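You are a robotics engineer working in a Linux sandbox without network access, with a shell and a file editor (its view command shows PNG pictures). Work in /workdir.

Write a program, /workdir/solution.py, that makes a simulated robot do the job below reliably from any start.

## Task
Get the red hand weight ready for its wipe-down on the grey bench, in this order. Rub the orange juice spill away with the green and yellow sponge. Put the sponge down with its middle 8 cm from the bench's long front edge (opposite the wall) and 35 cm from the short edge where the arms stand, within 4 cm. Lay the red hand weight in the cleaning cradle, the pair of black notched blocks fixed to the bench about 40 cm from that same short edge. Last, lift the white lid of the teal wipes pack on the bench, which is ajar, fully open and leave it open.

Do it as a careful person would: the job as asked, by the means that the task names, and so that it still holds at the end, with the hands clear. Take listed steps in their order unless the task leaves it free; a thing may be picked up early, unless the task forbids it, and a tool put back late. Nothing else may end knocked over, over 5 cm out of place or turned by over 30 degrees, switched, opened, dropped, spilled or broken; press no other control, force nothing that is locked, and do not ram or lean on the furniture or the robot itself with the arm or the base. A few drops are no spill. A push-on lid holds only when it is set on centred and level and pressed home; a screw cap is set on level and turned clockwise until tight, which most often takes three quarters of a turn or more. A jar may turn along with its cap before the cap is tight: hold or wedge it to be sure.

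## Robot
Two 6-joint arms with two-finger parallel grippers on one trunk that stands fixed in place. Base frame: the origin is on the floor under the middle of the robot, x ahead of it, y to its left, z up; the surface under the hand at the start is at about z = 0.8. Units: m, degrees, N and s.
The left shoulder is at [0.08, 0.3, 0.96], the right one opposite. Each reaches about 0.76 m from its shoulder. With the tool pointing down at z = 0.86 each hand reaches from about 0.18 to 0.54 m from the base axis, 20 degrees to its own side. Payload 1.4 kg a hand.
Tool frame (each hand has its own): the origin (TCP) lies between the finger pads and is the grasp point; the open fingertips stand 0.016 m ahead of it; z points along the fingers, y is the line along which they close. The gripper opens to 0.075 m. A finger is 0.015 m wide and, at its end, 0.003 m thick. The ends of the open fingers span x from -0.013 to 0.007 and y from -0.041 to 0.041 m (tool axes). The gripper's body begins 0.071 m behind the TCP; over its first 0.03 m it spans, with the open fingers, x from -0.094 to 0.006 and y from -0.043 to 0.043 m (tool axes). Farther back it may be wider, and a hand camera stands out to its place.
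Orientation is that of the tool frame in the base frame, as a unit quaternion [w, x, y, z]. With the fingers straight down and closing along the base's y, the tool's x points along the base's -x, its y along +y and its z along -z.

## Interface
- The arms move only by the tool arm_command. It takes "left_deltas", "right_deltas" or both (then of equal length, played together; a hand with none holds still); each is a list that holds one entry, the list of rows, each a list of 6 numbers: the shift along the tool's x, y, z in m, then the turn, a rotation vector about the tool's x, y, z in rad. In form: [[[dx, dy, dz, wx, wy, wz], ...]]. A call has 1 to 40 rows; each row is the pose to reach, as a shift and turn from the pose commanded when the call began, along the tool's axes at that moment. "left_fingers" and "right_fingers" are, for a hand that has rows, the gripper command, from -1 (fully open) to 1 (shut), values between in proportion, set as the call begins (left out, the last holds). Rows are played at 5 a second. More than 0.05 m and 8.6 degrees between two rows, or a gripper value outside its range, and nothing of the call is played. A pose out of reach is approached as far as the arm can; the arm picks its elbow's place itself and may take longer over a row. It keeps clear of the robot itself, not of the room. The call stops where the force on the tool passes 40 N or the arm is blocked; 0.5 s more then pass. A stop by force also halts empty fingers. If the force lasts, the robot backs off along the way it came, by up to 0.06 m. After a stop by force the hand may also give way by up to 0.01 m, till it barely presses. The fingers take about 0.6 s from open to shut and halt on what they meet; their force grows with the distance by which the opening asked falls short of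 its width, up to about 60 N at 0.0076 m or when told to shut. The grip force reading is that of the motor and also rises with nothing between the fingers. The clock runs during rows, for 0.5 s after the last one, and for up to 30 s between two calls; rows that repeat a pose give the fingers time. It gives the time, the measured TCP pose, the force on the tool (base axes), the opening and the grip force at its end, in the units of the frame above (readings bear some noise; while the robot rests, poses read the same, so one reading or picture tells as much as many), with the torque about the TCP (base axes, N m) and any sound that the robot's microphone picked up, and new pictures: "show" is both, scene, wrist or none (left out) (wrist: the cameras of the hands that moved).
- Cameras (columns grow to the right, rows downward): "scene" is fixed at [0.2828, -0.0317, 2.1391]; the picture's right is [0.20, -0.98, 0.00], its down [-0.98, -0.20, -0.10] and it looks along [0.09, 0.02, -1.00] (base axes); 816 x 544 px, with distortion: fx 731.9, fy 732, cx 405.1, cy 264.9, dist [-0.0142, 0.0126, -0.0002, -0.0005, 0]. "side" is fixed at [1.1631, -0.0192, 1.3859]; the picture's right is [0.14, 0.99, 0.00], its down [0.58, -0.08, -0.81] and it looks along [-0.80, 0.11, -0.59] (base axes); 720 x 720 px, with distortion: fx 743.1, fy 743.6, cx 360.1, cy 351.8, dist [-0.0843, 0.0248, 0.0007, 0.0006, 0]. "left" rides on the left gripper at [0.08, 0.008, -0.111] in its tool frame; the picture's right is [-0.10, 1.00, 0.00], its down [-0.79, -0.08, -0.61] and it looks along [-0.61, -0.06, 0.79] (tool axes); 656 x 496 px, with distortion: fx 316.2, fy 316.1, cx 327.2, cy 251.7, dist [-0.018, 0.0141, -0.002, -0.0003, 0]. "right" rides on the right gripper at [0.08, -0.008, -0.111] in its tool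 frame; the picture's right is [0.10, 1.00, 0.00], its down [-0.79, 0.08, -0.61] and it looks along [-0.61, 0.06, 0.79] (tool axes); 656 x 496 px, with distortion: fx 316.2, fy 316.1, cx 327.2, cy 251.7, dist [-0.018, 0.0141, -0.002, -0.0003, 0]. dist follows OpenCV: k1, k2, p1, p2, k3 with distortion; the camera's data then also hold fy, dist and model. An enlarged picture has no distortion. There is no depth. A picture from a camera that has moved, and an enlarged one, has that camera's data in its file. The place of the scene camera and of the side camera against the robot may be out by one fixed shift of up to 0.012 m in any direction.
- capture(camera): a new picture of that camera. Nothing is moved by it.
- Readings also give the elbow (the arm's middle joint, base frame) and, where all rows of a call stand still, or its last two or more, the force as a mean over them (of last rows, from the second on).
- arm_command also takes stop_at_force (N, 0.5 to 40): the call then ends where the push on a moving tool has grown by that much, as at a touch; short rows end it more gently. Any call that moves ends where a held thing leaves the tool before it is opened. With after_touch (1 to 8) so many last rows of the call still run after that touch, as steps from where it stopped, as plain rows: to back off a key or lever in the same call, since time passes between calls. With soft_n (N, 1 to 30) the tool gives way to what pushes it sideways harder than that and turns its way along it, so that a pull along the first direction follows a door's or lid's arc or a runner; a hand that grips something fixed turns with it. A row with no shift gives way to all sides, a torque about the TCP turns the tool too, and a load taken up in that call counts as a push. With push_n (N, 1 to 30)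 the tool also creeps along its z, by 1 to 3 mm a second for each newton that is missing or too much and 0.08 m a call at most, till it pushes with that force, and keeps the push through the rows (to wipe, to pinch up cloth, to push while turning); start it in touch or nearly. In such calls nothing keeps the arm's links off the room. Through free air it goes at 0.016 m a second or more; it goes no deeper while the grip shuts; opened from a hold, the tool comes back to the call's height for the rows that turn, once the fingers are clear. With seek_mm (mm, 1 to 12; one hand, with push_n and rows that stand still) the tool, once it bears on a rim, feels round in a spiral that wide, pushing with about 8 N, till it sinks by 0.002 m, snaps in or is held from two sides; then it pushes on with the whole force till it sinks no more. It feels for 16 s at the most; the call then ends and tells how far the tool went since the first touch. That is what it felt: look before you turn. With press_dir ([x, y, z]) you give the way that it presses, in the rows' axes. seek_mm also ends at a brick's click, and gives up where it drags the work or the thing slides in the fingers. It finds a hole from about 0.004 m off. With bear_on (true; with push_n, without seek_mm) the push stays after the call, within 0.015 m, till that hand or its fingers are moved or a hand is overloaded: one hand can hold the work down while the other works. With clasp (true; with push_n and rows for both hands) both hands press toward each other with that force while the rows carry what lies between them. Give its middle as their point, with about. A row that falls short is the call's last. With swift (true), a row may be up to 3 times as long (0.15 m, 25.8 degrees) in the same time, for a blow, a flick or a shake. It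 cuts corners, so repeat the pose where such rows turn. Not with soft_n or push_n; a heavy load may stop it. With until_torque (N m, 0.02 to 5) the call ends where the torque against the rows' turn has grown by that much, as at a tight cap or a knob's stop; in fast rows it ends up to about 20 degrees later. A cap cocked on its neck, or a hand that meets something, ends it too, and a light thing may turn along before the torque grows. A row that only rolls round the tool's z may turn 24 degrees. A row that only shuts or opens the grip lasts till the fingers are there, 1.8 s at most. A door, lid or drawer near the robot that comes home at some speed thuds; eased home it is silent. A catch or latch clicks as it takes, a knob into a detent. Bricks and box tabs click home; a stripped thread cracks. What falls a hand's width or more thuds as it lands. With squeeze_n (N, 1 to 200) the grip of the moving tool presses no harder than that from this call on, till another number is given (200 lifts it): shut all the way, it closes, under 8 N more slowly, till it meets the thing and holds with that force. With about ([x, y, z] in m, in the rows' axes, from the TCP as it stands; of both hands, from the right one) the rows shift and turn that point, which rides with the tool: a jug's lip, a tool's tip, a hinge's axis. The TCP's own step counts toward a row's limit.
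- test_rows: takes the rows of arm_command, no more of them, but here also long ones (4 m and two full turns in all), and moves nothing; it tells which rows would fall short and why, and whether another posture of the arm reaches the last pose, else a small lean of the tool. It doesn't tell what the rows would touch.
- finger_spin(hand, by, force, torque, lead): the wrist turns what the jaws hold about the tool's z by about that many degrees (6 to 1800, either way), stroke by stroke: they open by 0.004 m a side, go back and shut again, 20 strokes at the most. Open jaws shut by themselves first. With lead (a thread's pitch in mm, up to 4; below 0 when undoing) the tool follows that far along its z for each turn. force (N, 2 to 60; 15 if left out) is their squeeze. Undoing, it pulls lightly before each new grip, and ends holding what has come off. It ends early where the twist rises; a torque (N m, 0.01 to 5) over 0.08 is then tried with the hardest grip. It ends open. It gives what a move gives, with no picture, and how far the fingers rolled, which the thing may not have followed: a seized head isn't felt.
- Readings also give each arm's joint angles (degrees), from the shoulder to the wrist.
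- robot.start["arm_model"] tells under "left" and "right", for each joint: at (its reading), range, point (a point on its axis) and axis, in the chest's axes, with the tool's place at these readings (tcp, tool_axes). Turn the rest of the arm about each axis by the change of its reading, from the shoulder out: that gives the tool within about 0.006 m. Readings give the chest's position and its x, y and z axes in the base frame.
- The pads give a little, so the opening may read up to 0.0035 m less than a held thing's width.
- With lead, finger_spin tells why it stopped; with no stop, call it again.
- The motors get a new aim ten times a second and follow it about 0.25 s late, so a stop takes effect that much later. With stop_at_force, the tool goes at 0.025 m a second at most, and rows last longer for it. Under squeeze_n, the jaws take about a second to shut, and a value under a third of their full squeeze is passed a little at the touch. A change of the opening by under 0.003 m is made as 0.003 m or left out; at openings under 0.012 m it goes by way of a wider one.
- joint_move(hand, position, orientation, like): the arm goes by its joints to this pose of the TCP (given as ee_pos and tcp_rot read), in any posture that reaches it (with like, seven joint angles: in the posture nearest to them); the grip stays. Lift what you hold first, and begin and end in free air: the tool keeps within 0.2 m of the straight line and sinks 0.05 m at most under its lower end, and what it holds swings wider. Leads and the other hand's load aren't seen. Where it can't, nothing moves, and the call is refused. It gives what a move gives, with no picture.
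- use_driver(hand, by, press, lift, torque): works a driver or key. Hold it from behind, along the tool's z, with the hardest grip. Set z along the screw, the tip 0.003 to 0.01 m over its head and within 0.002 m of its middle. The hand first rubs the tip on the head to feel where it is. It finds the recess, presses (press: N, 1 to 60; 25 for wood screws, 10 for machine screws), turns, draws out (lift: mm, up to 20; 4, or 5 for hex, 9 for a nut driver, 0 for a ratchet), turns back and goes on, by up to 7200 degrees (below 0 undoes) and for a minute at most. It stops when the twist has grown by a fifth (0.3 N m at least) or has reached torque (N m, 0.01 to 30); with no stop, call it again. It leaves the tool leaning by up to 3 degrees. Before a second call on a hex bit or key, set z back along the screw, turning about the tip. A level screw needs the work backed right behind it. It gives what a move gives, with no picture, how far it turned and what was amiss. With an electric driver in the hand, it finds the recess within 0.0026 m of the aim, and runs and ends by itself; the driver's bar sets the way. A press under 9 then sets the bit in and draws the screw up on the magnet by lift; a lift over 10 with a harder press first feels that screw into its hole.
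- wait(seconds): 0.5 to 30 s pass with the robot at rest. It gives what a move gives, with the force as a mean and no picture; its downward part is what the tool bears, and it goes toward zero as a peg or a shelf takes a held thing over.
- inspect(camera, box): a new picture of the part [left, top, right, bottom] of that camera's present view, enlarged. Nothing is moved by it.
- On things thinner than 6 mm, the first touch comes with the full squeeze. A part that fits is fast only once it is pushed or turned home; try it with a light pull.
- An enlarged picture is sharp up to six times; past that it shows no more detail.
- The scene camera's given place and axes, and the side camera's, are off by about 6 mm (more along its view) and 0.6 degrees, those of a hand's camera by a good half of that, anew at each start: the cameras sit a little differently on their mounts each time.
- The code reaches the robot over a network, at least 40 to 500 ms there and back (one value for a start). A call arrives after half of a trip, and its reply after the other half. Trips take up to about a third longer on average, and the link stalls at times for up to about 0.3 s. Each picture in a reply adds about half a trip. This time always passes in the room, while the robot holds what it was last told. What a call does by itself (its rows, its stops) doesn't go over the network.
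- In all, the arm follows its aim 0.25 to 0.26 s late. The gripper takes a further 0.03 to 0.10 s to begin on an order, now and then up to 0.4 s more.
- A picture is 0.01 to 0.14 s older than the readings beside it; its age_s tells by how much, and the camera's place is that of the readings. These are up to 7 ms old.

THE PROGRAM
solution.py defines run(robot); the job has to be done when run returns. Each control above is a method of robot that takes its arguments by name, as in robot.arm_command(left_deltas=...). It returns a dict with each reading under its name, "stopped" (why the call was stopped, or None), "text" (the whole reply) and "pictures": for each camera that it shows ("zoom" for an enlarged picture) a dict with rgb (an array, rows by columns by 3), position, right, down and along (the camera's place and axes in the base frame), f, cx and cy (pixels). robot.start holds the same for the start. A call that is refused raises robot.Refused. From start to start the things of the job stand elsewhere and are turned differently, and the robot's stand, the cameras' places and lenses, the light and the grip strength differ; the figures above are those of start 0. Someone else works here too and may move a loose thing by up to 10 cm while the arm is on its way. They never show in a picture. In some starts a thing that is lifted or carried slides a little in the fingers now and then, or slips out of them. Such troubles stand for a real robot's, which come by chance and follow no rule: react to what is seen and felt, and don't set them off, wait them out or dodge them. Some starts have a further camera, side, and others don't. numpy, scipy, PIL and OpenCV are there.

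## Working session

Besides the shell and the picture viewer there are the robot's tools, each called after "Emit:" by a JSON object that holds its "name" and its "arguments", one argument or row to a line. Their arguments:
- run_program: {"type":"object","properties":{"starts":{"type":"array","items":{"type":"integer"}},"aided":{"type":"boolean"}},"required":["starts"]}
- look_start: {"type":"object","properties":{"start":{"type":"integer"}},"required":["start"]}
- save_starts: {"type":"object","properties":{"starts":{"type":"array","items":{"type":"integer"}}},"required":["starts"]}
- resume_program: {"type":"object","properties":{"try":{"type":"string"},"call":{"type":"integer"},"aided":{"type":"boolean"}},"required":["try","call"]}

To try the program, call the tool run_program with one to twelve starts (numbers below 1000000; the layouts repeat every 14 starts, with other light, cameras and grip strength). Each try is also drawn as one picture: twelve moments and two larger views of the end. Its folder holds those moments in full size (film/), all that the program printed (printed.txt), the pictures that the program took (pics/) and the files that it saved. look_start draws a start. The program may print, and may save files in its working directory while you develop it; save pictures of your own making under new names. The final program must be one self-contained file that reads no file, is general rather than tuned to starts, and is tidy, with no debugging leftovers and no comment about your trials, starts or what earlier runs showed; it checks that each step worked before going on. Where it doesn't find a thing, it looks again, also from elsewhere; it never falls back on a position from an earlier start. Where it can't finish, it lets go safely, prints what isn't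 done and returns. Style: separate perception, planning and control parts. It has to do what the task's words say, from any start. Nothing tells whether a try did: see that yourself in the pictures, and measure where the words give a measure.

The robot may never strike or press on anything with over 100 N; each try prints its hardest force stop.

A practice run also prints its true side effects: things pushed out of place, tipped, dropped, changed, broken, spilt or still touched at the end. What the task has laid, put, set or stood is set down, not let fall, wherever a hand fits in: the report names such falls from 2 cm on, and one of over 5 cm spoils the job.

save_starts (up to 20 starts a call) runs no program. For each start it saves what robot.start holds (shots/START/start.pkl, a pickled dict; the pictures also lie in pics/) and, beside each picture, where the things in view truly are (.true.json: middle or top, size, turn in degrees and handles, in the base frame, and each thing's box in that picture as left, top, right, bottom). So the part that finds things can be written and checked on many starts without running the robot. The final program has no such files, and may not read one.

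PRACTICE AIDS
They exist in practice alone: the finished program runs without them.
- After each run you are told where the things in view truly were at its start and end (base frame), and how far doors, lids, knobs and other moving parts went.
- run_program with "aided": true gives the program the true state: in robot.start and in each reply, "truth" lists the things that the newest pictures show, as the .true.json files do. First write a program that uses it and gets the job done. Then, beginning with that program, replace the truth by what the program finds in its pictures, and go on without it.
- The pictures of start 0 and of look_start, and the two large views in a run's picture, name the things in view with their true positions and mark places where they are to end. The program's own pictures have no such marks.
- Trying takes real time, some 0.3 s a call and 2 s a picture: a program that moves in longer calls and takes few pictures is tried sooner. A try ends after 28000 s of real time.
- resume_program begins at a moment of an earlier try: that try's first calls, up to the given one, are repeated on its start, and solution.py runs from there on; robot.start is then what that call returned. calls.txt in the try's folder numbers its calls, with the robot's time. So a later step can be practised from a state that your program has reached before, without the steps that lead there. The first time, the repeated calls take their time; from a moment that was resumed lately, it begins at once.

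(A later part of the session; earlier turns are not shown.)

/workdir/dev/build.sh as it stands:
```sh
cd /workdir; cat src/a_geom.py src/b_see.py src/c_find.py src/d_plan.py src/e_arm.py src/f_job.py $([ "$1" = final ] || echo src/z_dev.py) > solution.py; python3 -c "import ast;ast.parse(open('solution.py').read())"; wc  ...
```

```bash
cd /workdir; sh dev/build.sh
```

```text
1652 solution.py
```

Emit:
{"name": "run_program", "arguments": {
  "starts": [123,137,151,124,138,135,119,118,122,117,116,120]
}}

```text
start 123: the program ran to its end; ended at 247 s after 96 calls; force stops 0; side effects: none; picture: runs/036_start123/film.png
truly, at the start (base frame, m): sponge middle [0.52, 0.125, 0.816]; hand weight middle [0.442, 0.274, 0.826], turned -168.0 degrees; right cleaning cradle top [0.73, -0.06, 0.804], turned 90.0 degrees; bench wipes pack lid middle [0.487, -0.045, 0.873], turned to 30.0 degrees (shut 0.0, open 150.0); paper cup middle [0.41, -0.33, 0.856], turned 90.0 degrees; dial middle [0.53, -0.33, 0.848], turned to 0.0 degrees (shut 0.0, open 355.0); kitchen timer middle [0.53, -0.33, 0.817], turned -180.0 degrees; wet wipe middle [0.48, -0.045, 0.834], its own corners [[0.498, 0.035, 0.833], [0.462, 0.035, 0.834], [0.462, -0.125, 0.834], [0.498, -0.125, 0.833]], 39% lying open; wipes pack middle [0.48, -0.045, 0.823], turned 180.0 degrees; right bench drawer middle [0.627, 0.17, 0.66], slid to 0.0 (shut 0.0, open 0.36)
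truly, at the end (base frame, m): sponge middle [0.68, 0.267, 0.816]; cleaning bench top top [1.03, -0.04, 0.8], turned 90.0 degrees; hand weight middle [0.726, -0.059, 0.833], turned 179.0 degrees; right cleaning cradle top [0.73, -0.06, 0.804], turned 90.0 degrees; bench wipes pack lid middle [0.553, -0.045, 0.865], turned to 150.0 degrees (shut 0.0, open 150.0); paper cup middle [0.41, -0.33, 0.856], turned 90.0 degrees; dial middle [0.53, -0.33, 0.848], turned to 0.0 degrees (shut 0.0, open 355.0); kitchen timer middle [0.53, -0.33, 0.817], turned -180.0 degrees; wet wipe middle [0.481, -0.045, 0.834], its own corners [[0.499, 0.035, 0.833], [0.463, 0.035, 0.834], [0.463, -0.125, 0.834], [0.499, -0.125, 0.833]], 39% lying open; wipes pack middle [0.481, -0.045, 0.823], turned -180.0 degrees
truly, parts that move: bench wipes pack lid turns from 0 (shut) to 150 (open) degrees: 30 at the start, 30 to 150 on the way, 150 at the end; dial turns from 0 (shut) to 355 (open) degrees: 0 at the start, 0 to 0 on the way, 0 at the end; right bench drawer slides from 0 (shut) to 360 (open) mm: 0 at the start, 0 to 0 on the way, 0 at the end; kitchen scale tare button slides from 0 (shut) to 2 (open) mm: -0 at the start, -0 to -0 on the way, -0 at the end
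Setback: the sponge is hard to reach
All done.
calls 96 real 623

start 137: the program ran to its end; ended at 211 s after 90 calls; force stops 0; side effects: none; picture: runs/036_start137/film.png
truly, at the start (base frame, m): sponge middle [0.52, 0.125, 0.816]; hand weight middle [0.442, 0.274, 0.826], turned -168.0 degrees; right cleaning cradle top [0.73, -0.06, 0.804], turned 90.0 degrees; bench wipes pack lid middle [0.487, -0.045, 0.873], turned to 30.0 degrees (shut 0.0, open 150.0); paper cup middle [0.41, -0.33, 0.856], turned 90.0 degrees; dial middle [0.53, -0.33, 0.848], turned to 0.0 degrees (shut 0.0, open 355.0); kitchen timer middle [0.53, -0.33, 0.817], turned -180.0 degrees; wet wipe middle [0.48, -0.045, 0.834], its own corners [[0.498, 0.035, 0.833], [0.462, 0.035, 0.834], [0.462, -0.125, 0.834], [0.498, -0.125, 0.833]], 39% lying open; wipes pack middle [0.48, -0.045, 0.823], turned 180.0 degrees; right bench drawer middle [0.627, 0.17, 0.66], slid to 0.0 (shut 0.0, open 0.36)
truly, at the end (base frame, m): sponge middle [0.673, 0.261, 0.816]; cleaning bench top top [1.03, -0.04, 0.8], turned 90.0 degrees; hand weight middle [0.732, -0.057, 0.833], turned 178.0 degrees; right cleaning cradle top [0.73, -0.06, 0.804], turned 90.0 degrees; bench wipes pack lid middle [0.554, -0.045, 0.865], turned to 150.0 degrees (shut 0.0, open 150.0); paper cup middle [0.41, -0.33, 0.856], turned 90.0 degrees; dial middle [0.53, -0.33, 0.848], turned to 0.0 degrees (shut 0.0, open 355.0); kitchen timer middle [0.53, -0.33, 0.817], turned -180.0 degrees; wet wipe middle [0.481, -0.045, 0.834], its own corners [[0.499, 0.035, 0.833], [0.463, 0.035, 0.834], [0.464, -0.125, 0.834], [0.5, -0.125, 0.833]], 39% lying open; wipes pack middle [0.481, -0.045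, 0.823], turned -180.0 degrees
truly, parts that move: bench wipes pack lid turns from 0 (shut) to 150 (open) degrees: 30 at the start, 30 to 150 on the way, 150 at the end; dial turns from 0 (shut) to 355 (open) degrees: 0 at the start, 0 to 0 on the way, 0 at the end; right bench drawer slides from 0 (shut) to 360 (open) mm: 0 at the start, 0 to 0 on the way, 0 at the end; kitchen scale tare button slides from 0 (shut) to 2 (open) mm: -0 at the start, -0 to -0 on the way, -0 at the end
All done.
calls 90 real 613

start 151: the program ran to its end; ended at 368 s after 128 calls; force stops 0; side effects: none; picture: runs/036_start151/film.png
truly, at the start (base frame, m): sponge middle [0.52, 0.125, 0.816]; hand weight middle [0.442, 0.274, 0.826], turned -168.0 degrees; right cleaning cradle top [0.73, -0.06, 0.804], turned 90.0 degrees; bench wipes pack lid middle [0.487, -0.045, 0.873], turned to 30.0 degrees (shut 0.0, open 150.0); paper cup middle [0.41, -0.33, 0.856], turned 90.0 degrees; dial middle [0.53, -0.33, 0.848], turned to 0.0 degrees (shut 0.0, open 355.0); kitchen timer middle [0.53, -0.33, 0.817], turned -180.0 degrees; wet wipe middle [0.48, -0.045, 0.834], its own corners [[0.498, 0.035, 0.833], [0.462, 0.035, 0.834], [0.462, -0.125, 0.834], [0.498, -0.125, 0.833]], 39% lying open; wipes pack middle [0.48, -0.045, 0.823], turned 180.0 degrees; right bench drawer middle [0.627, 0.17, 0.66], slid to 0.0 (shut 0.0, open 0.36)
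truly, at the end (base frame, m): sponge middle [0.678, 0.262, 0.816]; cleaning bench top top [1.03, -0.04, 0.8], turned 90.0 degrees; hand weight middle [0.73, -0.066, 0.832], turned -180.0 degrees; right cleaning cradle top [0.73, -0.06, 0.804], turned 90.0 degrees; bench wipes pack lid middle [0.555, -0.045, 0.865], turned to 150.0 degrees (shut 0.0, open 150.0); paper cup middle [0.41, -0.33, 0.856], turned 90.0 degrees; dial middle [0.53, -0.33, 0.848], turned to 0.0 degrees (shut 0.0, open 355.0); kitchen timer middle [0.53, -0.33, 0.817], turned -180.0 degrees; wet wipe middle [0.482, -0.045, 0.834], its own corners [[0.5, 0.035, 0.833], [0.464, 0.035, 0.834], [0.465, -0.125, 0.834], [0.501, -0.125, 0.833]], 40% lying open; wipes pack middle [0.482, -0.045, 0.823], turned -180.0 degrees
truly, parts that move: bench wipes pack lid turns from 0 (shut) to 150 (open) degrees: 30 at the start, 30 to 150 on the way, 150 at the end; dial turns from 0 (shut) to 355 (open) degrees: 0 at the start, 0 to 0 on the way, 0 at the end; right bench drawer slides from 0 (shut) to 360 (open) mm: 0 at the start, 0 to 0 on the way, 0 at the end; kitchen scale tare button slides from 0 (shut) to 2 (open) mm: -0 at the start, -0 to -0 on the way, -0 at the end
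Setback: the sponge is hard to reach
All done.
calls 128 real 872

start 124: the program ran to its end; ended at 163 s after 69 calls; force stops 0; side effects: none; picture: runs/036_start124/film.png
truly, at the start (base frame, m): sponge middle [0.416, 0.246, 0.816]; hand weight middle [0.406, 0.086, 0.826], turned -78.0 degrees; right cleaning cradle top [0.73, -0.11, 0.804], turned 90.0 degrees; bench wipes pack lid middle [0.487, -0.095, 0.873], turned to 30.0 degrees (shut 0.0, open 150.0); paper cup middle [0.41, -0.38, 0.856], turned 90.0 degrees; dial middle [0.53, -0.38, 0.848], turned to 0.0 degrees (shut 0.0, open 355.0); kitchen timer middle [0.53, -0.38, 0.817], turned -180.0 degrees; wet wipe middle [0.48, -0.095, 0.834], its own corners [[0.498, -0.015, 0.833], [0.462, -0.015, 0.834], [0.462, -0.175, 0.834], [0.498, -0.175, 0.833]], 39% lying open; wipes pack middle [0.48, -0.095, 0.823], turned 180.0 degrees; right bench drawer middle [0.627, 0.12, 0.66], slid to 0.0 (shut 0.0, open 0.36)
truly, at the end (base frame, m): sponge middle [0.689, 0.213, 0.816]; cleaning bench top top [1.03, -0.09, 0.8], turned 90.0 degrees; hand weight middle [0.729, -0.116, 0.833], turned 0.0 degrees; right cleaning cradle top [0.73, -0.11, 0.804], turned 90.0 degrees; bench wipes pack lid middle [0.555, -0.095, 0.865], turned to 150.0 degrees (shut 0.0, open 150.0); paper cup middle [0.41, -0.38, 0.856], turned 90.0 degrees; dial middle [0.53, -0.38, 0.848], turned to 0.0 degrees (shut 0.0, open 355.0); kitchen timer middle [0.53, -0.38, 0.817], turned -180.0 degrees; wet wipe middle [0.482, -0.095, 0.834], its own corners [[0.5, -0.015, 0.833], [0.464, -0.015, 0.834], [0.464, -0.175, 0.834], [0.5, -0.175, 0.833]], 39% lying open; wipes pack middle [0.482, -0.095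, 0.823], turned -180.0 degrees
truly, parts that move: bench wipes pack lid turns from 0 (shut) to 150 (open) degrees: 30 at the start, 30 to 150 on the way, 150 at the end; dial turns from 0 (shut) to 355 (open) degrees: 0 at the start, 0 to 0 on the way, 0 at the end; right bench drawer slides from 0 (shut) to 360 (open) mm: 0 at the start, 0 to 0 on the way, 0 at the end; kitchen scale tare button slides from 0 (shut) to 2 (open) mm: -0 at the start, -0 to -0 on the way, -0 at the end
All done.
calls 69 real 475

start 138: the program ran to its end; ended at 179 s after 80 calls; force stops 0; side effects: none; picture: runs/036_start138/film.png
truly, at the start (base frame, m): sponge middle [0.416, 0.246, 0.816]; hand weight middle [0.406, 0.086, 0.826], turned -78.0 degrees; right cleaning cradle top [0.73, -0.11, 0.804], turned 90.0 degrees; bench wipes pack lid middle [0.487, -0.095, 0.873], turned to 30.0 degrees (shut 0.0, open 150.0); paper cup middle [0.41, -0.38, 0.856], turned 90.0 degrees; dial middle [0.53, -0.38, 0.848], turned to 0.0 degrees (shut 0.0, open 355.0); kitchen timer middle [0.53, -0.38, 0.817], turned -180.0 degrees; wet wipe middle [0.48, -0.095, 0.834], its own corners [[0.498, -0.015, 0.833], [0.462, -0.015, 0.834], [0.462, -0.175, 0.834], [0.498, -0.175, 0.833]], 39% lying open; wipes pack middle [0.48, -0.095, 0.823], turned 180.0 degrees; right bench drawer middle [0.627, 0.12, 0.66], slid to 0.0 (shut 0.0, open 0.36)
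truly, at the end (base frame, m): sponge middle [0.688, 0.218, 0.816]; hand weight middle [0.732, -0.113, 0.833], turned -1.0 degrees; right cleaning cradle top [0.73, -0.11, 0.804], turned 90.0 degrees; bench wipes pack lid middle [0.555, -0.095, 0.865], turned to 150.0 degrees (shut 0.0, open 150.0); paper cup middle [0.41, -0.38, 0.856], turned 90.0 degrees; dial middle [0.53, -0.38, 0.848], turned to 0.0 degrees (shut 0.0, open 355.0); kitchen timer middle [0.53, -0.38, 0.817], turned -180.0 degrees; wet wipe middle [0.483, -0.095, 0.834], its own corners [[0.501, -0.015, 0.833], [0.465, -0.016, 0.834], [0.465, -0.176, 0.834], [0.501, -0.175, 0.833]], 42% lying open; wipes pack middle [0.483, -0.095, 0.823], turned -180.0 degrees
truly, parts that move: bench wipes pack lid turns from 0 (shut) to 150 (open) degrees: 30 at the start, 30 to 150 on the way, 150 at the end; dial turns from 0 (shut) to 355 (open) degrees: 0 at the start, 0 to 0 on the way, 0 at the end; right bench drawer slides from 0 (shut) to 360 (open) mm: 0 at the start, 0 to 0 on the way, 0 at the end; kitchen scale tare button slides from 0 (shut) to 2 (open) mm: -0 at the start, -0 to -0 on the way, -0 at the end
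All done.
calls 80 real 619

start 135: the program ran to its end; ended at 220 s after 92 calls; force stops 0; side effects: none; picture: runs/036_start135/film.png
truly, at the start (base frame, m): sponge middle [0.386, 0.164, 0.816]; hand weight middle [0.42, 0.05, 0.826], turned 90.0 degrees; right cleaning cradle top [0.68, -0.16, 0.804], turned 90.0 degrees; bench wipes pack lid middle [0.437, -0.145, 0.873], turned to 30.0 degrees (shut 0.0, open 150.0); paper cup middle [0.36, -0.43, 0.856], turned 90.0 degrees; dial middle [0.48, -0.43, 0.848], turned to 0.0 degrees (shut 0.0, open 355.0); wet wipe middle [0.43, -0.145, 0.834], its own corners [[0.448, -0.065, 0.833], [0.412, -0.065, 0.834], [0.412, -0.225, 0.834], [0.448, -0.225, 0.833]], 39% lying open; wipes pack middle [0.43, -0.145, 0.823], turned 180.0 degrees; kitchen timer middle [0.48, -0.43, 0.817], turned -180.0 degrees; kitchen scale tare button middle [0.745, -0.314, 0.819], slid to -0.0 (shut 0.0, open 0.002); right bench drawer middle [0.577, 0.07, 0.66], slid to 0.0 (shut 0.0, open 0.36); kitchen scale middle [0.8, -0.4, 0.809], turned 180.0 degrees
truly, at the end (base frame, m): sponge middle [0.631, 0.153, 0.816]; hand weight middle [0.676, -0.157, 0.833], turned 179.0 degrees; right cleaning cradle top [0.68, -0.16, 0.804], turned 90.0 degrees; bench wipes pack lid middle [0.506, -0.145, 0.865], turned to 150.0 degrees (shut 0.0, open 150.0); paper cup middle [0.36, -0.43, 0.856], turned 90.0 degrees; wet wipe middle [0.434, -0.145, 0.834], its own corners [[0.452, -0.065, 0.833], [0.416, -0.065, 0.834], [0.416, -0.225, 0.834], [0.452, -0.225, 0.833]], 39% lying open; dial middle [0.48, -0.43, 0.848], turned to 0.0 degrees (shut 0.0, open 355.0); wipes pack middle [0.434, -0.145, 0.823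], turned -180.0 degrees; kitchen timer middle [0.48, -0.43, 0.817], turned -180.0 degrees
truly, parts that move: bench wipes pack lid turns from 0 (shut) to 150 (open) degrees: 30 at the start, 30 to 150 on the way, 150 at the end; dial turns from 0 (shut) to 355 (open) degrees: 0 at the start, 0 to 0 on the way, 0 at the end; kitchen scale tare button slides from 0 (shut) to 2 (open) mm: -0 at the start, -0 to -0 on the way, -0 at the end; right bench drawer slides from 0 (shut) to 360 (open) mm: 0 at the start, 0 to 0 on the way, 0 at the end; middle bench drawer slides from 0 (shut) to 360 (open) mm: 0 at the start, 0 to 0 on the way, 0 at the end
All done.
calls 92 real 609

start 119: the program ran to its end; ended at 177 s after 73 calls; force stops 0; side effects: none; picture: runs/036_start119/film.png
truly, at the start (base frame, m): sponge middle [0.47, 0.136, 0.816]; hand weight middle [0.362, 0.151, 0.826], turned -174.0 degrees; right cleaning cradle top [0.68, -0.11, 0.804], turned 90.0 degrees; bench wipes pack lid middle [0.437, -0.095, 0.873], turned to 30.0 degrees (shut 0.0, open 150.0); dial middle [0.48, -0.38, 0.848], turned to 0.0 degrees (shut 0.0, open 355.0); kitchen timer middle [0.48, -0.38, 0.817], turned -180.0 degrees; paper cup middle [0.36, -0.38, 0.856], turned 90.0 degrees; wet wipe middle [0.43, -0.095, 0.834], its own corners [[0.448, -0.015, 0.833], [0.412, -0.015, 0.834], [0.412, -0.175, 0.834], [0.448, -0.175, 0.833]], 39% lying open; wipes pack middle [0.43, -0.095, 0.823], turned 180.0 degrees; kitchen scale tare button middle [0.745, -0.264, 0.819], slid to -0.0 (shut 0.0, open 0.002); kitchen scale middle [0.8, -0.35, 0.809], turned 180.0 degrees; right bench drawer middle [0.577, 0.12, 0.66], slid to 0.0 (shut 0.0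, open 0.36)
truly, at the end (base frame, m): sponge middle [0.636, 0.207, 0.816]; hand weight middle [0.681, -0.103, 0.832], turned 180.0 degrees; right cleaning cradle top [0.68, -0.11, 0.804], turned 90.0 degrees; bench wipes pack lid middle [0.503, -0.095, 0.865], turned to 150.0 degrees (shut 0.0, open 150.0); paper cup middle [0.36, -0.38, 0.856], turned 90.0 degrees; dial middle [0.48, -0.38, 0.848], turned to 0.0 degrees (shut 0.0, open 355.0); kitchen timer middle [0.48, -0.38, 0.817], turned -180.0 degrees; wet wipe middle [0.431, -0.095, 0.834], its own corners [[0.449, -0.015, 0.833], [0.413, -0.015, 0.834], [0.413, -0.175, 0.834], [0.449, -0.175, 0.833]], 39% lying open; wipes pack middle [0.431, -0.095, 0.823], turned 180.0 degrees
truly, parts that move: bench wipes pack lid turns from 0 (shut) to 150 (open) degrees: 30 at the start, 30 to 150 on the way, 150 at the end; dial turns from 0 (shut) to 355 (open) degrees: 0 at the start, 0 to 0 on the way, 0 at the end; kitchen scale tare button slides from 0 (shut) to 2 (open) mm: -0 at the start, -0 to -0 on the way, -0 at the end; right bench drawer slides from 0 (shut) to 360 (open) mm: 0 at the start, 0 to 0 on the way, 0 at the end; middle bench drawer slides from 0 (shut) to 360 (open) mm: 0 at the start, 0 to 0 on the way, 0 at the end
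All done.
calls 73 real 489

start 118: the program ran to its end; ended at 226 s after 102 calls; force stops 0; side effects: none; picture: runs/036_start118/film.png
truly, at the start (base frame, m): sponge middle [0.673, 0.244, 0.816]; hand weight middle [0.431, 0.118, 0.826], turned 36.0 degrees; right cleaning cradle top [0.73, -0.11, 0.804], turned 90.0 degrees; bench wipes pack lid middle [0.487, -0.095, 0.873], turned to 30.0 degrees (shut 0.0, open 150.0); paper cup middle [0.41, -0.38, 0.856], turned 90.0 degrees; dial middle [0.53, -0.38, 0.848], turned to 0.0 degrees (shut 0.0, open 355.0); kitchen timer middle [0.53, -0.38, 0.817], turned -180.0 degrees; wet wipe middle [0.48, -0.095, 0.834], its own corners [[0.498, -0.015, 0.833], [0.462, -0.015, 0.834], [0.462, -0.175, 0.834], [0.498, -0.175, 0.833]], 39% lying open; wipes pack middle [0.48, -0.095, 0.823], turned 180.0 degrees; right bench drawer middle [0.627, 0.12, 0.66], slid to 0.0 (shut 0.0, open 0.36)
truly, at the end (base frame, m): sponge middle [0.693, 0.218, 0.816]; hand weight middle [0.73, -0.112, 0.832], turned -1.0 degrees; right cleaning cradle top [0.73, -0.11, 0.804], turned 90.0 degrees; bench wipes pack lid middle [0.555, -0.095, 0.865], turned to 150.0 degrees (shut 0.0, open 150.0); paper cup middle [0.41, -0.38, 0.856], turned 90.0 degrees; dial middle [0.53, -0.38, 0.848], turned to 0.0 degrees (shut 0.0, open 355.0); kitchen timer middle [0.53, -0.38, 0.817], turned -180.0 degrees; wet wipe middle [0.483, -0.095, 0.834], its own corners [[0.501, -0.015, 0.833], [0.465, -0.015, 0.834], [0.465, -0.175, 0.834], [0.501, -0.175, 0.833]], 42% lying open; wipes pack middle [0.483, -0.095, 0.823], turned 180.0 degrees
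truly, parts that move: bench wipes pack lid turns from 0 (shut) to 150 (open) degrees: 30 at the start, 30 to 150 on the way, 150 at the end; dial turns from 0 (shut) to 355 (open) degrees: 0 at the start, 0 to 0 on the way, 0 at the end; right bench drawer slides from 0 (shut) to 360 (open) mm: 0 at the start, 0 to 0 on the way, 0 at the end; middle bench drawer slides from 0 (shut) to 360 (open) mm: 0 at the start, 0 to 0 on the way, 0 at the end; kitchen scale tare button slides from 0 (shut) to 2 (open) mm: -0 at the start, -0 to -0 on the way, -0 at the end
All done.
calls 102 real 620

start 122: the program ran to its end; ended at 290 s after 123 calls; force stops 0; side effects: none; picture: runs/036_start122/film.png
truly, at the start (base frame, m): sponge middle [0.68, 0.262, 0.816]; cleaning bench top top [1.03, -0.04, 0.8], turned 90.0 degrees; hand weight middle [0.476, 0.274, 0.826], turned 13.0 degrees; right cleaning cradle top [0.73, -0.06, 0.804], turned 90.0 degrees; bench wipes pack lid middle [0.487, -0.045, 0.873], turned to 30.0 degrees (shut 0.0, open 150.0); paper cup middle [0.41, -0.33, 0.856], turned 90.0 degrees; dial middle [0.53, -0.33, 0.848], turned to 0.0 degrees (shut 0.0, open 355.0); kitchen timer middle [0.53, -0.33, 0.817], turned -180.0 degrees; wet wipe middle [0.48, -0.045, 0.834], its own corners [[0.498, 0.035, 0.833], [0.462, 0.035, 0.834], [0.462, -0.125, 0.834], [0.498, -0.125, 0.833]], 39% lying open; wipes pack middle [0.48, -0.045, 0.823], turned 180.0 degrees; right bench drawer middle [0.627, 0.17, 0.66], slid to 0.0 (shut 0.0, open 0.36)
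truly, at the end (base frame, m): sponge middle [0.683, 0.25, 0.816]; cleaning bench top top [1.03, -0.04, 0.8], turned 90.0 degrees; hand weight middle [0.73, -0.056, 0.832], turned -1.0 degrees; right cleaning cradle top [0.73, -0.06, 0.804], turned 90.0 degrees; bench wipes pack lid middle [0.554, -0.045, 0.865], turned to 150.0 degrees (shut 0.0, open 150.0); paper cup middle [0.41, -0.33, 0.856], turned 90.0 degrees; dial middle [0.53, -0.33, 0.848], turned to 0.0 degrees (shut 0.0, open 355.0); kitchen timer middle [0.53, -0.33, 0.817], turned -180.0 degrees; wet wipe middle [0.482, -0.045, 0.834], its own corners [[0.499, 0.035, 0.833], [0.463, 0.035, 0.834], [0.464, -0.125, 0.834], [0.5, -0.125, 0.833]], 39% lying open; wipes pack middle [0.482, -0.045, 0.823], turned -180.0 degrees
truly, parts that move: bench wipes pack lid turns from 0 (shut) to 150 (open) degrees: 30 at the start, 30 to 150 on the way, 150 at the end; dial turns from 0 (shut) to 355 (open) degrees: 0 at the start, 0 to 0 on the way, 0 at the end; right bench drawer slides from 0 (shut) to 360 (open) mm: 0 at the start, 0 to 0 on the way, 0 at the end; kitchen scale tare button slides from 0 (shut) to 2 (open) mm: -0 at the start, -0 to -0 on the way, -0 at the end
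Setback: stopped in row 7 (right hand): the held thing left the tool; the comma
All done.
calls 123 real 729

start 117: the program ran to its end; ended at 275 s after 115 calls; force stops 0; side effects: none; picture: runs/036_start117/film.png
truly, at the start (base frame, m): sponge middle [0.603, 0.294, 0.816]; cleaning bench top top [1.03, -0.04, 0.8], turned 90.0 degrees; hand weight middle [0.416, 0.213, 0.826], turned -108.0 degrees; right cleaning cradle top [0.73, -0.06, 0.804], turned 90.0 degrees; bench wipes pack lid middle [0.487, -0.045, 0.873], turned to 30.0 degrees (shut 0.0, open 150.0); paper cup middle [0.41, -0.33, 0.856], turned 90.0 degrees; dial middle [0.53, -0.33, 0.848], turned to 0.0 degrees (shut 0.0, open 355.0); kitchen timer middle [0.53, -0.33, 0.817], turned -180.0 degrees; wet wipe middle [0.48, -0.045, 0.834], its own corners [[0.498, 0.035, 0.833], [0.462, 0.035, 0.834], [0.462, -0.125, 0.834], [0.498, -0.125, 0.833]], 39% lying open; wipes pack middle [0.48, -0.045, 0.823], turned 180.0 degrees
truly, at the end (base frame, m): sponge middle [0.685, 0.259, 0.816]; cleaning bench top top [1.03, -0.04, 0.8], turned 90.0 degrees; hand weight middle [0.731, -0.069, 0.832], turned 179.0 degrees; right cleaning cradle top [0.73, -0.06, 0.804], turned 90.0 degrees; bench wipes pack lid middle [0.556, -0.044, 0.865], turned to 149.8 degrees (shut 0.0, open 150.0); paper cup middle [0.41, -0.33, 0.856], turned 90.0 degrees; dial middle [0.53, -0.33, 0.848], turned to 0.0 degrees (shut 0.0, open 355.0); kitchen timer middle [0.53, -0.33, 0.817], turned -180.0 degrees; wet wipe middle [0.484, -0.045, 0.834], its own corners [[0.501, 0.035, 0.833], [0.465, 0.035, 0.834], [0.466, -0.125, 0.834], [0.502, -0.125, 0.833]], 39% lying open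; wipes pack middle [0.484, -0.045, 0.823], turned -180.0 degrees
truly, parts that move: bench wipes pack lid turns from 0 (shut) to 150 (open) degrees: 30 at the start, 30 to 150 on the way, 149.8 at the end; dial turns from 0 (shut) to 355 (open) degrees: 0 at the start, 0 to 0 on the way, 0 at the end; right bench drawer slides from 0 (shut) to 360 (open) mm: 0 at the start, 0 to 0 on the way, 0 at the end; middle bench drawer slides from 0 (shut) to 360 (open) mm: 0 at the start, 0 to 0 on the way, 0 at the end; kitchen scale tare button slides from 0 (shut) to 2 (open) mm: -0 at the start, -0 to -0 on the way, -0 at the end
Setback: the weight has been moved
All done.
calls 115 real 656

start 116: the program ran to its end; ended at 201 s after 97 calls; force stops 0; side effects: none; picture: runs/036_start116/film.png
truly, at the start (base frame, m): sponge middle [0.647, 0.221, 0.816]; hand weight middle [0.416, 0.17, 0.826], turned -59.0 degrees; right cleaning cradle top [0.68, -0.11, 0.804], turned 90.0 degrees; bench wipes pack lid middle [0.437, -0.095, 0.873], turned to 30.0 degrees (shut 0.0, open 150.0); dial middle [0.48, -0.38, 0.848], turned to 0.0 degrees (shut 0.0, open 355.0); kitchen timer middle [0.48, -0.38, 0.817], turned -180.0 degrees; paper cup middle [0.36, -0.38, 0.856], turned 90.0 degrees; wet wipe middle [0.43, -0.095, 0.834], its own corners [[0.448, -0.015, 0.833], [0.412, -0.015, 0.834], [0.412, -0.175, 0.834], [0.448, -0.175, 0.833]], 39% lying open; wipes pack middle [0.43, -0.095, 0.823], turned 180.0 degrees; kitchen scale tare button middle [0.745, -0.264, 0.819], slid to -0.0 (shut 0.0, open 0.002); kitchen scale middle [0.8, -0.35, 0.809], turned 180.0 degrees; right bench drawer middle [0.577, 0.12, 0.66], slid to 0.0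 (shut 0.0, open 0.36)
truly, at the end (base frame, m): sponge middle [0.629, 0.211, 0.816]; hand weight middle [0.679, -0.106, 0.832], turned 178.0 degrees; right cleaning cradle top [0.68, -0.11, 0.804], turned 90.0 degrees; bench wipes pack lid middle [0.506, -0.094, 0.865], turned to 149.9 degrees (shut 0.0, open 150.0); paper cup middle [0.36, -0.38, 0.856], turned 90.0 degrees; dial middle [0.48, -0.38, 0.848], turned to 0.0 degrees (shut 0.0, open 355.0); kitchen timer middle [0.48, -0.38, 0.817], turned -180.0 degrees; wet wipe middle [0.434, -0.095, 0.834], its own corners [[0.451, -0.015, 0.833], [0.415, -0.015, 0.834], [0.416, -0.175, 0.834], [0.452, -0.175, 0.833]], 39% lying open; wipes pack middle [0.434, -0.095, 0.823], turned -180.0 degrees
truly, parts that move: bench wipes pack lid turns from 0 (shut) to 150 (open) degrees: 30 at the start, 30 to 150 on the way, 149.9 at the end; dial turns from 0 (shut) to 355 (open) degrees: 0 at the start, 0 to 0 on the way, 0 at the end; kitchen scale tare button slides from 0 (shut) to 2 (open) mm: -0 at the start, -0 to -0 on the way, -0 at the end; right bench drawer slides from 0 (shut) to 360 (open) mm: 0 at the start, 0 to 0 on the way, 0 at the end; middle bench drawer slides from 0 (shut) to 360 (open) mm: 0 at the start, 0 to 0 on the way, 0 at the end
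All done.
calls 97 real 603

start 120: the program ran to its end; ended at 179 s after 86 calls; force stops 0; side effects: none; picture: runs/036_start120/film.png
truly, at the start (base frame, m): sponge middle [0.567, 0.156, 0.816]; cleaning bench top top [1.03, -0.14, 0.8], turned 90.0 degrees; hand weight middle [0.384, 0.102, 0.826], turned 23.0 degrees; right cleaning cradle top [0.73, -0.16, 0.804], turned 90.0 degrees; bench wipes pack lid middle [0.487, -0.145, 0.873], turned to 30.0 degrees (shut 0.0, open 150.0); paper cup middle [0.41, -0.43, 0.856], turned 90.0 degrees; wet wipe middle [0.48, -0.145, 0.834], its own corners [[0.498, -0.065, 0.833], [0.462, -0.065, 0.834], [0.462, -0.225, 0.834], [0.498, -0.225, 0.833]], 39% lying open; wipes pack middle [0.48, -0.145, 0.823], turned 180.0 degrees; dial middle [0.53, -0.43, 0.848], turned to 0.0 degrees (shut 0.0, open 355.0); kitchen timer middle [0.53, -0.43, 0.817], turned -180.0 degrees; right bench drawer middle [0.627, 0.07, 0.66], slid to 0.0 (shut 0.0, open 0.36); kitchen scale tare button middle [0.795, -0.314, 0.819], slid to -0.0 (shut 0.0, open 0.002)
truly, at the end (base frame, m): sponge middle [0.678, 0.156, 0.816]; cleaning bench top top [1.03, -0.14, 0.8], turned 90.0 degrees; hand weight middle [0.73, -0.167, 0.832], turned -180.0 degrees; right cleaning cradle top [0.73, -0.16, 0.804], turned 90.0 degrees; bench wipes pack lid middle [0.556, -0.145, 0.865], turned to 150.0 degrees (shut 0.0, open 150.0); paper cup middle [0.41, -0.43, 0.856], turned 90.0 degrees; wet wipe middle [0.484, -0.145, 0.834], its own corners [[0.501, -0.065, 0.833], [0.465, -0.066, 0.834], [0.466, -0.226, 0.834], [0.502, -0.225, 0.833]], 39% lying open; dial middle [0.53, -0.43, 0.848], turned to 0.0 degrees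 (shut 0.0, open 355.0); wipes pack middle [0.483, -0.145, 0.823], turned -180.0 degrees; kitchen timer middle [0.53, -0.43, 0.817], turned -180.0 degrees
truly, parts that move: bench wipes pack lid turns from 0 (shut) to 150 (open) degrees: 30 at the start, 30 to 150 on the way, 150 at the end; dial turns from 0 (shut) to 355 (open) degrees: 0 at the start, 0 to 0 on the way, 0 at the end; right bench drawer slides from 0 (shut) to 360 (open) mm: 0 at the start, 0 to 0 on the way, 0 at the end; kitchen scale tare button slides from 0 (shut) to 2 (open) mm: -0 at the start, -0 to -0 on the way, -0 at the end
All done.
calls 86 real 539
```

```bash
cd /workdir; wc -l src/*.py solution.py; cat dev/build.sh; cat src/a_geom.py src/b_see.py
```

```text
   167 src/a_geom.py
    98 src/b_see.py
   309 src/c_find.py
   448 src/d_plan.py
   240 src/e_arm.py
   309 src/f_job.py
    59 src/x_ctl0.py
    22 src/x_drag.py
    14 src/x_e1.py
    28 src/x_e2.py
    45 src/x_e3.py
    43 src/x_e4.py
    29 src/x_e5.py
    27 src/x_e6.py
    41 src/x_reg.py
    38 src/x_sab.py
    81 src/z_dev.py
  1652 solution.py
  3650 total
cd /workdir; cat src/a_geom.py src/b_see.py src/c_find.py src/d_plan.py src/e_arm.py src/f_job.py $([ "$1" = final ] || echo src/z_dev.py) > solution.py; python3 -c "import ast;ast.parse(open('solution.py').read())"; wc -l solution.py
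import collections
import itertools
import math
from dataclasses import dataclass, replace

import cv2
import numpy as np
from scipy.optimize import least_squares
from scipy.spatial.transform import Rotation

UP = np.array([0.0, 0.0, 1.0])
BENCH_Z = 0.8
NO_POINTS = np.zeros((0, 3))


# ---------------------------------------------------------------- geometry

def rot(axis, degrees):
    c, s = math.cos(math.radians(degrees)), math.sin(math.radians(degrees))
    if axis == "x":
        return np.array([[1, 0, 0], [0, c, -s], [0, s, c]])
    if axis == "y":
        return np.array([[c, 0, s], [0, 1, 0], [-s, 0, c]])
    return np.array([[c, -s, 0], [s, c, 0], [0, 0, 1]])


def pose(position=(0, 0, 0), rotation=None):
    T = np.eye(4)
    T[:3, 3] = position
    if rotation is not None:
        T[:3, :3] = rotation
    return T


def level_pose(position, yaw):
    return pose(position, rot("z", yaw))


def inverse(T):
    return pose(-T[:3, :3].T @ T[:3, 3], T[:3, :3].T)


def apply(T, points):
    return np.asarray(points) @ T[:3, :3].T + T[:3, 3]


def shifted(T, shift):
    return pose(T[:3, 3] + shift, T[:3, :3])


def nudged(T, step):
    """T shifted by step[:3] and turned about its own origin by the rotation vector step[3:], in base axes."""
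    return pose(T[:3, 3] + step[:3], cv2.Rodrigues(np.array(step[3:], float))[0] @ T[:3, :3])


def difference(A, B):
    """The step that nudges A onto B."""
    return np.r_[B[:3, 3] - A[:3, 3], Rotation.from_matrix(B[:3, :3] @ A[:3, :3].T).as_rotvec()]


def yaw_of(T):
    return math.degrees(math.atan2(T[1, 0], T[0, 0]))


def wrap(degrees, period=360.0):
    return (degrees + period / 2) % period - period / 2


def grid(xs, ys, zs):
    return np.array(list(itertools.product(xs, ys, zs)), float)


def between(a, b, count):
    return np.linspace(np.asarray(a, float), np.asarray(b, float), count)


def near_patch(rim, point, margin):
    """Whether a point lies, seen from above, within a margin of the convex patch that the rim's points span."""
    hull = cv2.convexHull(np.float32(1000 * rim[:, :2]))
    return cv2.pointPolygonTest(hull, (1000 * point[0], 1000 * point[1]), True) > -1000 * margin


def tool_pose(position, heading, tilt, lean=0):
    """Fingers down, swung by tilt toward the heading, then by lean about the heading's line."""
    return pose(position, rot("z", heading) @ rot("x", lean) @ rot("y", 180 - tilt))


def backed(T, distance):
    """The tool pose T drawn back along its fingers."""
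    return shifted(T, -distance * T[:3, 2])


class Kinematics:
    """Closed-form model of one arm. Joints: pan, shoulder, elbow, pitch, swing, roll (degrees).

    error is the step from the tool's pose as read to its pose among the things as the cameras place them."""

    SOFTNESS = np.array([0.72, 0.72, 0.72, 5.73, 5.73, 5.73])  # degrees per N m

    def __init__(self, start, side):
        model = start["arm_model"][side]
        chest = pose(start["chest position"], np.array(start["chest axes"]).T)
        p = apply(chest, model["point"])
        tool = chest @ pose(model["tcp"], np.array(model["tool_axes"]).T)
        swing_axis = chest[:3, :3] @ model["axis"][5]
        wrist = p[5] + swing_axis * ((p[6] - p[5]) @ swing_axis)
        self.base = np.array([p[0, 0], p[0, 1], p[1, 2]])
        self.lead = np.linalg.norm(p[1] - self.base)
        self.upper, self.fore, self.drop = (np.linalg.norm(b - a) for a, b in ((p[1], p[3]), (p[3], p[4]), (p[4], wrist)))
        bend = math.degrees(math.acos((p[3] - p[1]) @ (p[4] - p[3]) / self.upper / self.fore))
        self.straight = model["at"][3] - bend
        self.tip = tool[:3, :3].T @ (tool[:3, 3] - wrist)
        span = np.array(model["range"])
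        self.low = np.array([-140, span[1, 0], self.straight, span[4, 0], span[5, 0] - 90, span[6, 0]])
        self.high = np.array([140, span[1, 1], span[3, 1], span[4, 1], span[5, 1] - 90, span[6, 1]])
        self.error = np.zeros(6)

    def forward(self, q):
        slopes = np.radians([q[1], q[1] + q[2] - self.straight, q[1] + q[2] + q[3]])
        lengths = np.array([self.upper, self.fore, self.drop])
        wrist = self.base + rot("z", q[0]) @ [self.lead + lengths @ np.sin(slopes), 0, lengths @ np.cos(slopes)]
        R = rot("z", q[0]) @ rot("y", q[1] + q[2] + q[3]) @ rot("x", q[4]) @ rot("z", q[5])
        return pose(wrist + R @ self.tip, R)

    def solve(self, T):
        """Joint angles for a tool pose, and roughly how far (m) it lies within the arm's range."""
        w = T[:3, 3] - T[:3, :3] @ self.tip - self.base
        pan = math.degrees(math.atan2(w[1], w[0]))
        M = rot("z", -pan) @ T[:3, :3]
        pitch = math.atan2(M[0, 2], M[2, 2]) % (2 * math.pi)
        out = math.hypot(w[0], w[1]) - self.lead - self.drop * math.sin(pitch)
        up = w[2] - self.drop * math.cos(pitch)
        cosine = (out ** 2 + up ** 2 - self.upper ** 2 - self.fore ** 2) / (2 * self.upper * self.fore)
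        bend = math.acos(min(1.0, max(-1.0, cosine)))
        shoulder = math.atan2(out, up) - math.atan2(self.fore * math.sin(bend), self.upper + self.fore * math.cos(bend))
        shoulder, elbow = math.degrees(shoulder), math.degrees(bend) + self.straight
        swing = -math.degrees(math.asin(min(1.0, max(-1.0, M[1, 2]))))
        q = np.array([pan, shoulder, elbow, math.degrees(pitch) - shoulder - elbow, swing,
                      math.degrees(math.atan2(M[1, 0], M[1, 1]))])
        room = np.minimum(q - self.low, self.high - q)
        return q, min(self.upper + self.fore - math.hypot(out, up), 0.0015 * room.min() if bend else 0.0)

    def raised(self, q, z):
        """The posture q with the shoulder turned up until the TCP is at least at the height z."""
        x, _, h = rot("z", -q[0]) @ (self.forward(q)[:3, 3] - self.base) - [self.lead, 0, 0]
        turn = math.asin(min(1.0, (z - self.base[2]) / math.hypot(x, h))) - math.atan2(h, x)
        return q - [0, max(0.0, math.degrees(turn)), 0, 0, 0, 0]

    def sag(self, q, force):
        """The turn of the joints' aim with which the TCP exerts a force (N, base axes) and stays where it is."""
        levers = np.array([self.forward(q + turn)[:3, 3] for turn in np.eye(6)]) - self.forward(q)[:3, 3]
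        return self.SOFTNESS * (levers @ force) / math.radians(1)

    def reach(self, T):
        return self.solve(nudged(T, -self.error))

    def place(self, q):
        return nudged(self.forward(q), self.error)

    def line(self, poses):
        """Postures along straight lines from the first pose through the others."""
        postures = []
        for A, B in zip(poses, poses[1:]):
            step = difference(A, B)
            shares = np.linspace(0, 1, 2 + int(np.linalg.norm(step[:3]) / 0.008))[1:]
            postures += [self.reach(nudged(A, share * step))[0] for share in shares]
        return postures


# ---------------------------------------------------------------- perception: pictures and outlines

# name: hue range (degrees), least saturation, least chroma as a share of the bench's brightness
COLOURS = {
    "red": (-22, 13, 0.45, 0.12),
    "orange": (15, 42, 0.16, 0.14),
    "yellow": (36, 75, 0.33, 0.09),
    "green": (75, 165, 0.11, 0.06),
    "teal": (168, 202, 0.38, 0.20),
}


class View:
    """One picture, undistorted and white-balanced, with its camera."""

    def __init__(self, picture):
        axes = np.column_stack([picture["right"], picture["down"], picture["along"]])
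        self.frame = pose(picture["position"], Rotation.from_matrix(axes).as_matrix())
        self.focal = np.array([picture["f"], picture.get("fy", picture["f"])], float)
        self.centre = np.array([picture["cx"], picture["cy"]], float)
        rgb = np.asarray(picture["rgb"], np.float32)
        valid = np.ones(rgb.shape[:2], np.uint8)
        if picture.get("dist") is not None:
            K = np.array([[self.focal[0], 0, self.centre[0]], [0, self.focal[1], self.centre[1]], [0, 0, 1]])
            maps = cv2.initUndistortRectifyMap(K, np.array(picture["dist"], float), None, K, rgb.shape[1::-1], cv2.CV_32FC1)
            rgb = cv2.remap(rgb, *maps, cv2.INTER_LINEAR, borderMode=cv2.BORDER_REPLICATE)
            valid = cv2.remap(valid, *maps, cv2.INTER_NEAREST)
        self.valid, self.beyond = valid, 1 - np.pad(valid[1:-1, 1:-1], 1)
        rgb = cv2.GaussianBlur(rgb, (0, 0), 0.9)
        sample = rgb[::4, ::4].reshape(-1, 3)
        grey = sample[np.ptp(sample, axis=1) < 0.3 * sample.max(axis=1)]
        level = grey.mean(axis=1)
        low, high = np.percentile(level, [70, 92])
        self.rgb = rgb / np.median(grey[(level >= low) & (level <= high)], axis=0).astype(np.float32)
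        self.hue, self.saturation, self.value = cv2.split(cv2.cvtColor(self.rgb, cv2.COLOR_RGB2HSV))

    def project(self, points, frame=None):
        local = apply(inverse(self.frame if frame is None else frame), points)
        return local[..., :2] / np.maximum(local[..., 2:], 0.01) * self.focal + self.centre

    def on_plane(self, pixels, z):
        pixels = np.asarray(pixels, float)
        rays = np.concatenate([(pixels - self.centre) / self.focal, np.ones_like(pixels[..., :1])], -1) @ self.frame[:3, :3].T
        return self.frame[:3, 3] + rays * (z - self.frame[2, 3]) / np.minimum(rays[..., 2:], -1e-3)

    def mask(self, *colours):
        found = np.zeros(self.valid.shape, bool)
        for name in colours:
            if name == "black":
                found |= self.value < 0.42
                continue
            low, high, saturation, chroma = COLOURS[name]
            found |= (((self.hue - low) % 360 <= high - low) & (self.saturation > saturation)
                      & (self.saturation * self.value > chroma))
        return cv2.morphologyEx(found.astype(np.uint8) & self.valid, cv2.MORPH_OPEN, np.ones((3, 3), np.uint8))

    def paint(self, parts, frame=None):
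        """The pixels that convex parts (arrays of points in the base frame) would cover."""
        canvas = np.zeros(self.valid.shape, np.uint8)
        for part in parts:
            corners = np.clip(self.project(part, frame), -1e4, 1e4)
            cv2.fillConvexPoly(canvas, cv2.convexHull(np.round(corners).astype(np.int32)), 1)
        return canvas


def grown(mask, pixels):
    return cv2.dilate(mask, cv2.getStructuringElement(cv2.MORPH_ELLIPSE, (2 * pixels + 1,) * 2))


def blobs(mask, least=25):
    """The mask's connected pieces with their holes filled, largest first."""
    contours = cv2.findContours(mask, cv2.RETR_EXTERNAL, cv2.CHAIN_APPROX_SIMPLE)[0]
    for contour in sorted(contours, key=cv2.contourArea, reverse=True):
        if cv2.contourArea(contour) >= least:
            yield cv2.drawContours(np.zeros_like(mask), [contour], -1, 1, cv2.FILLED)


def outline(view, mask, hidden=None, most=220):
    """Points on the mask's border, but for those where the picture ends or something stands in front."""
    blind = grown(view.beyond if hidden is None else view.beyond | hidden, 3)
    contours = cv2.findContours(mask, cv2.RETR_EXTERNAL, cv2.CHAIN_APPROX_NONE)[0]
    points = np.vstack([c[:, 0] for c in contours] + [np.zeros((0, 2), int)])
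    points = points[blind[points[:, 1], points[:, 0]] == 0]
    return points[::len(points) // most + 1].astype(float)


def outline_misfit(view, points, parts, frame=None):
    """Signed distances (pixels) from outline points to the silhouette of convex parts."""
    distances = []
    for part in parts:
        corners = view.project(part, frame)
        corners = corners[cv2.convexHull(corners.astype(np.float32), returnPoints=False)[:, 0]]
        edges = np.roll(corners, -1, axis=0) - corners
        normals = edges[:, ::-1] * [1, -1] / (np.linalg.norm(edges, axis=1, keepdims=True) + 1e-9)
        distances.append((points @ normals.T - (corners * normals).sum(axis=1)).max(axis=1))
    return np.min(distances, axis=0) + 0.5
```

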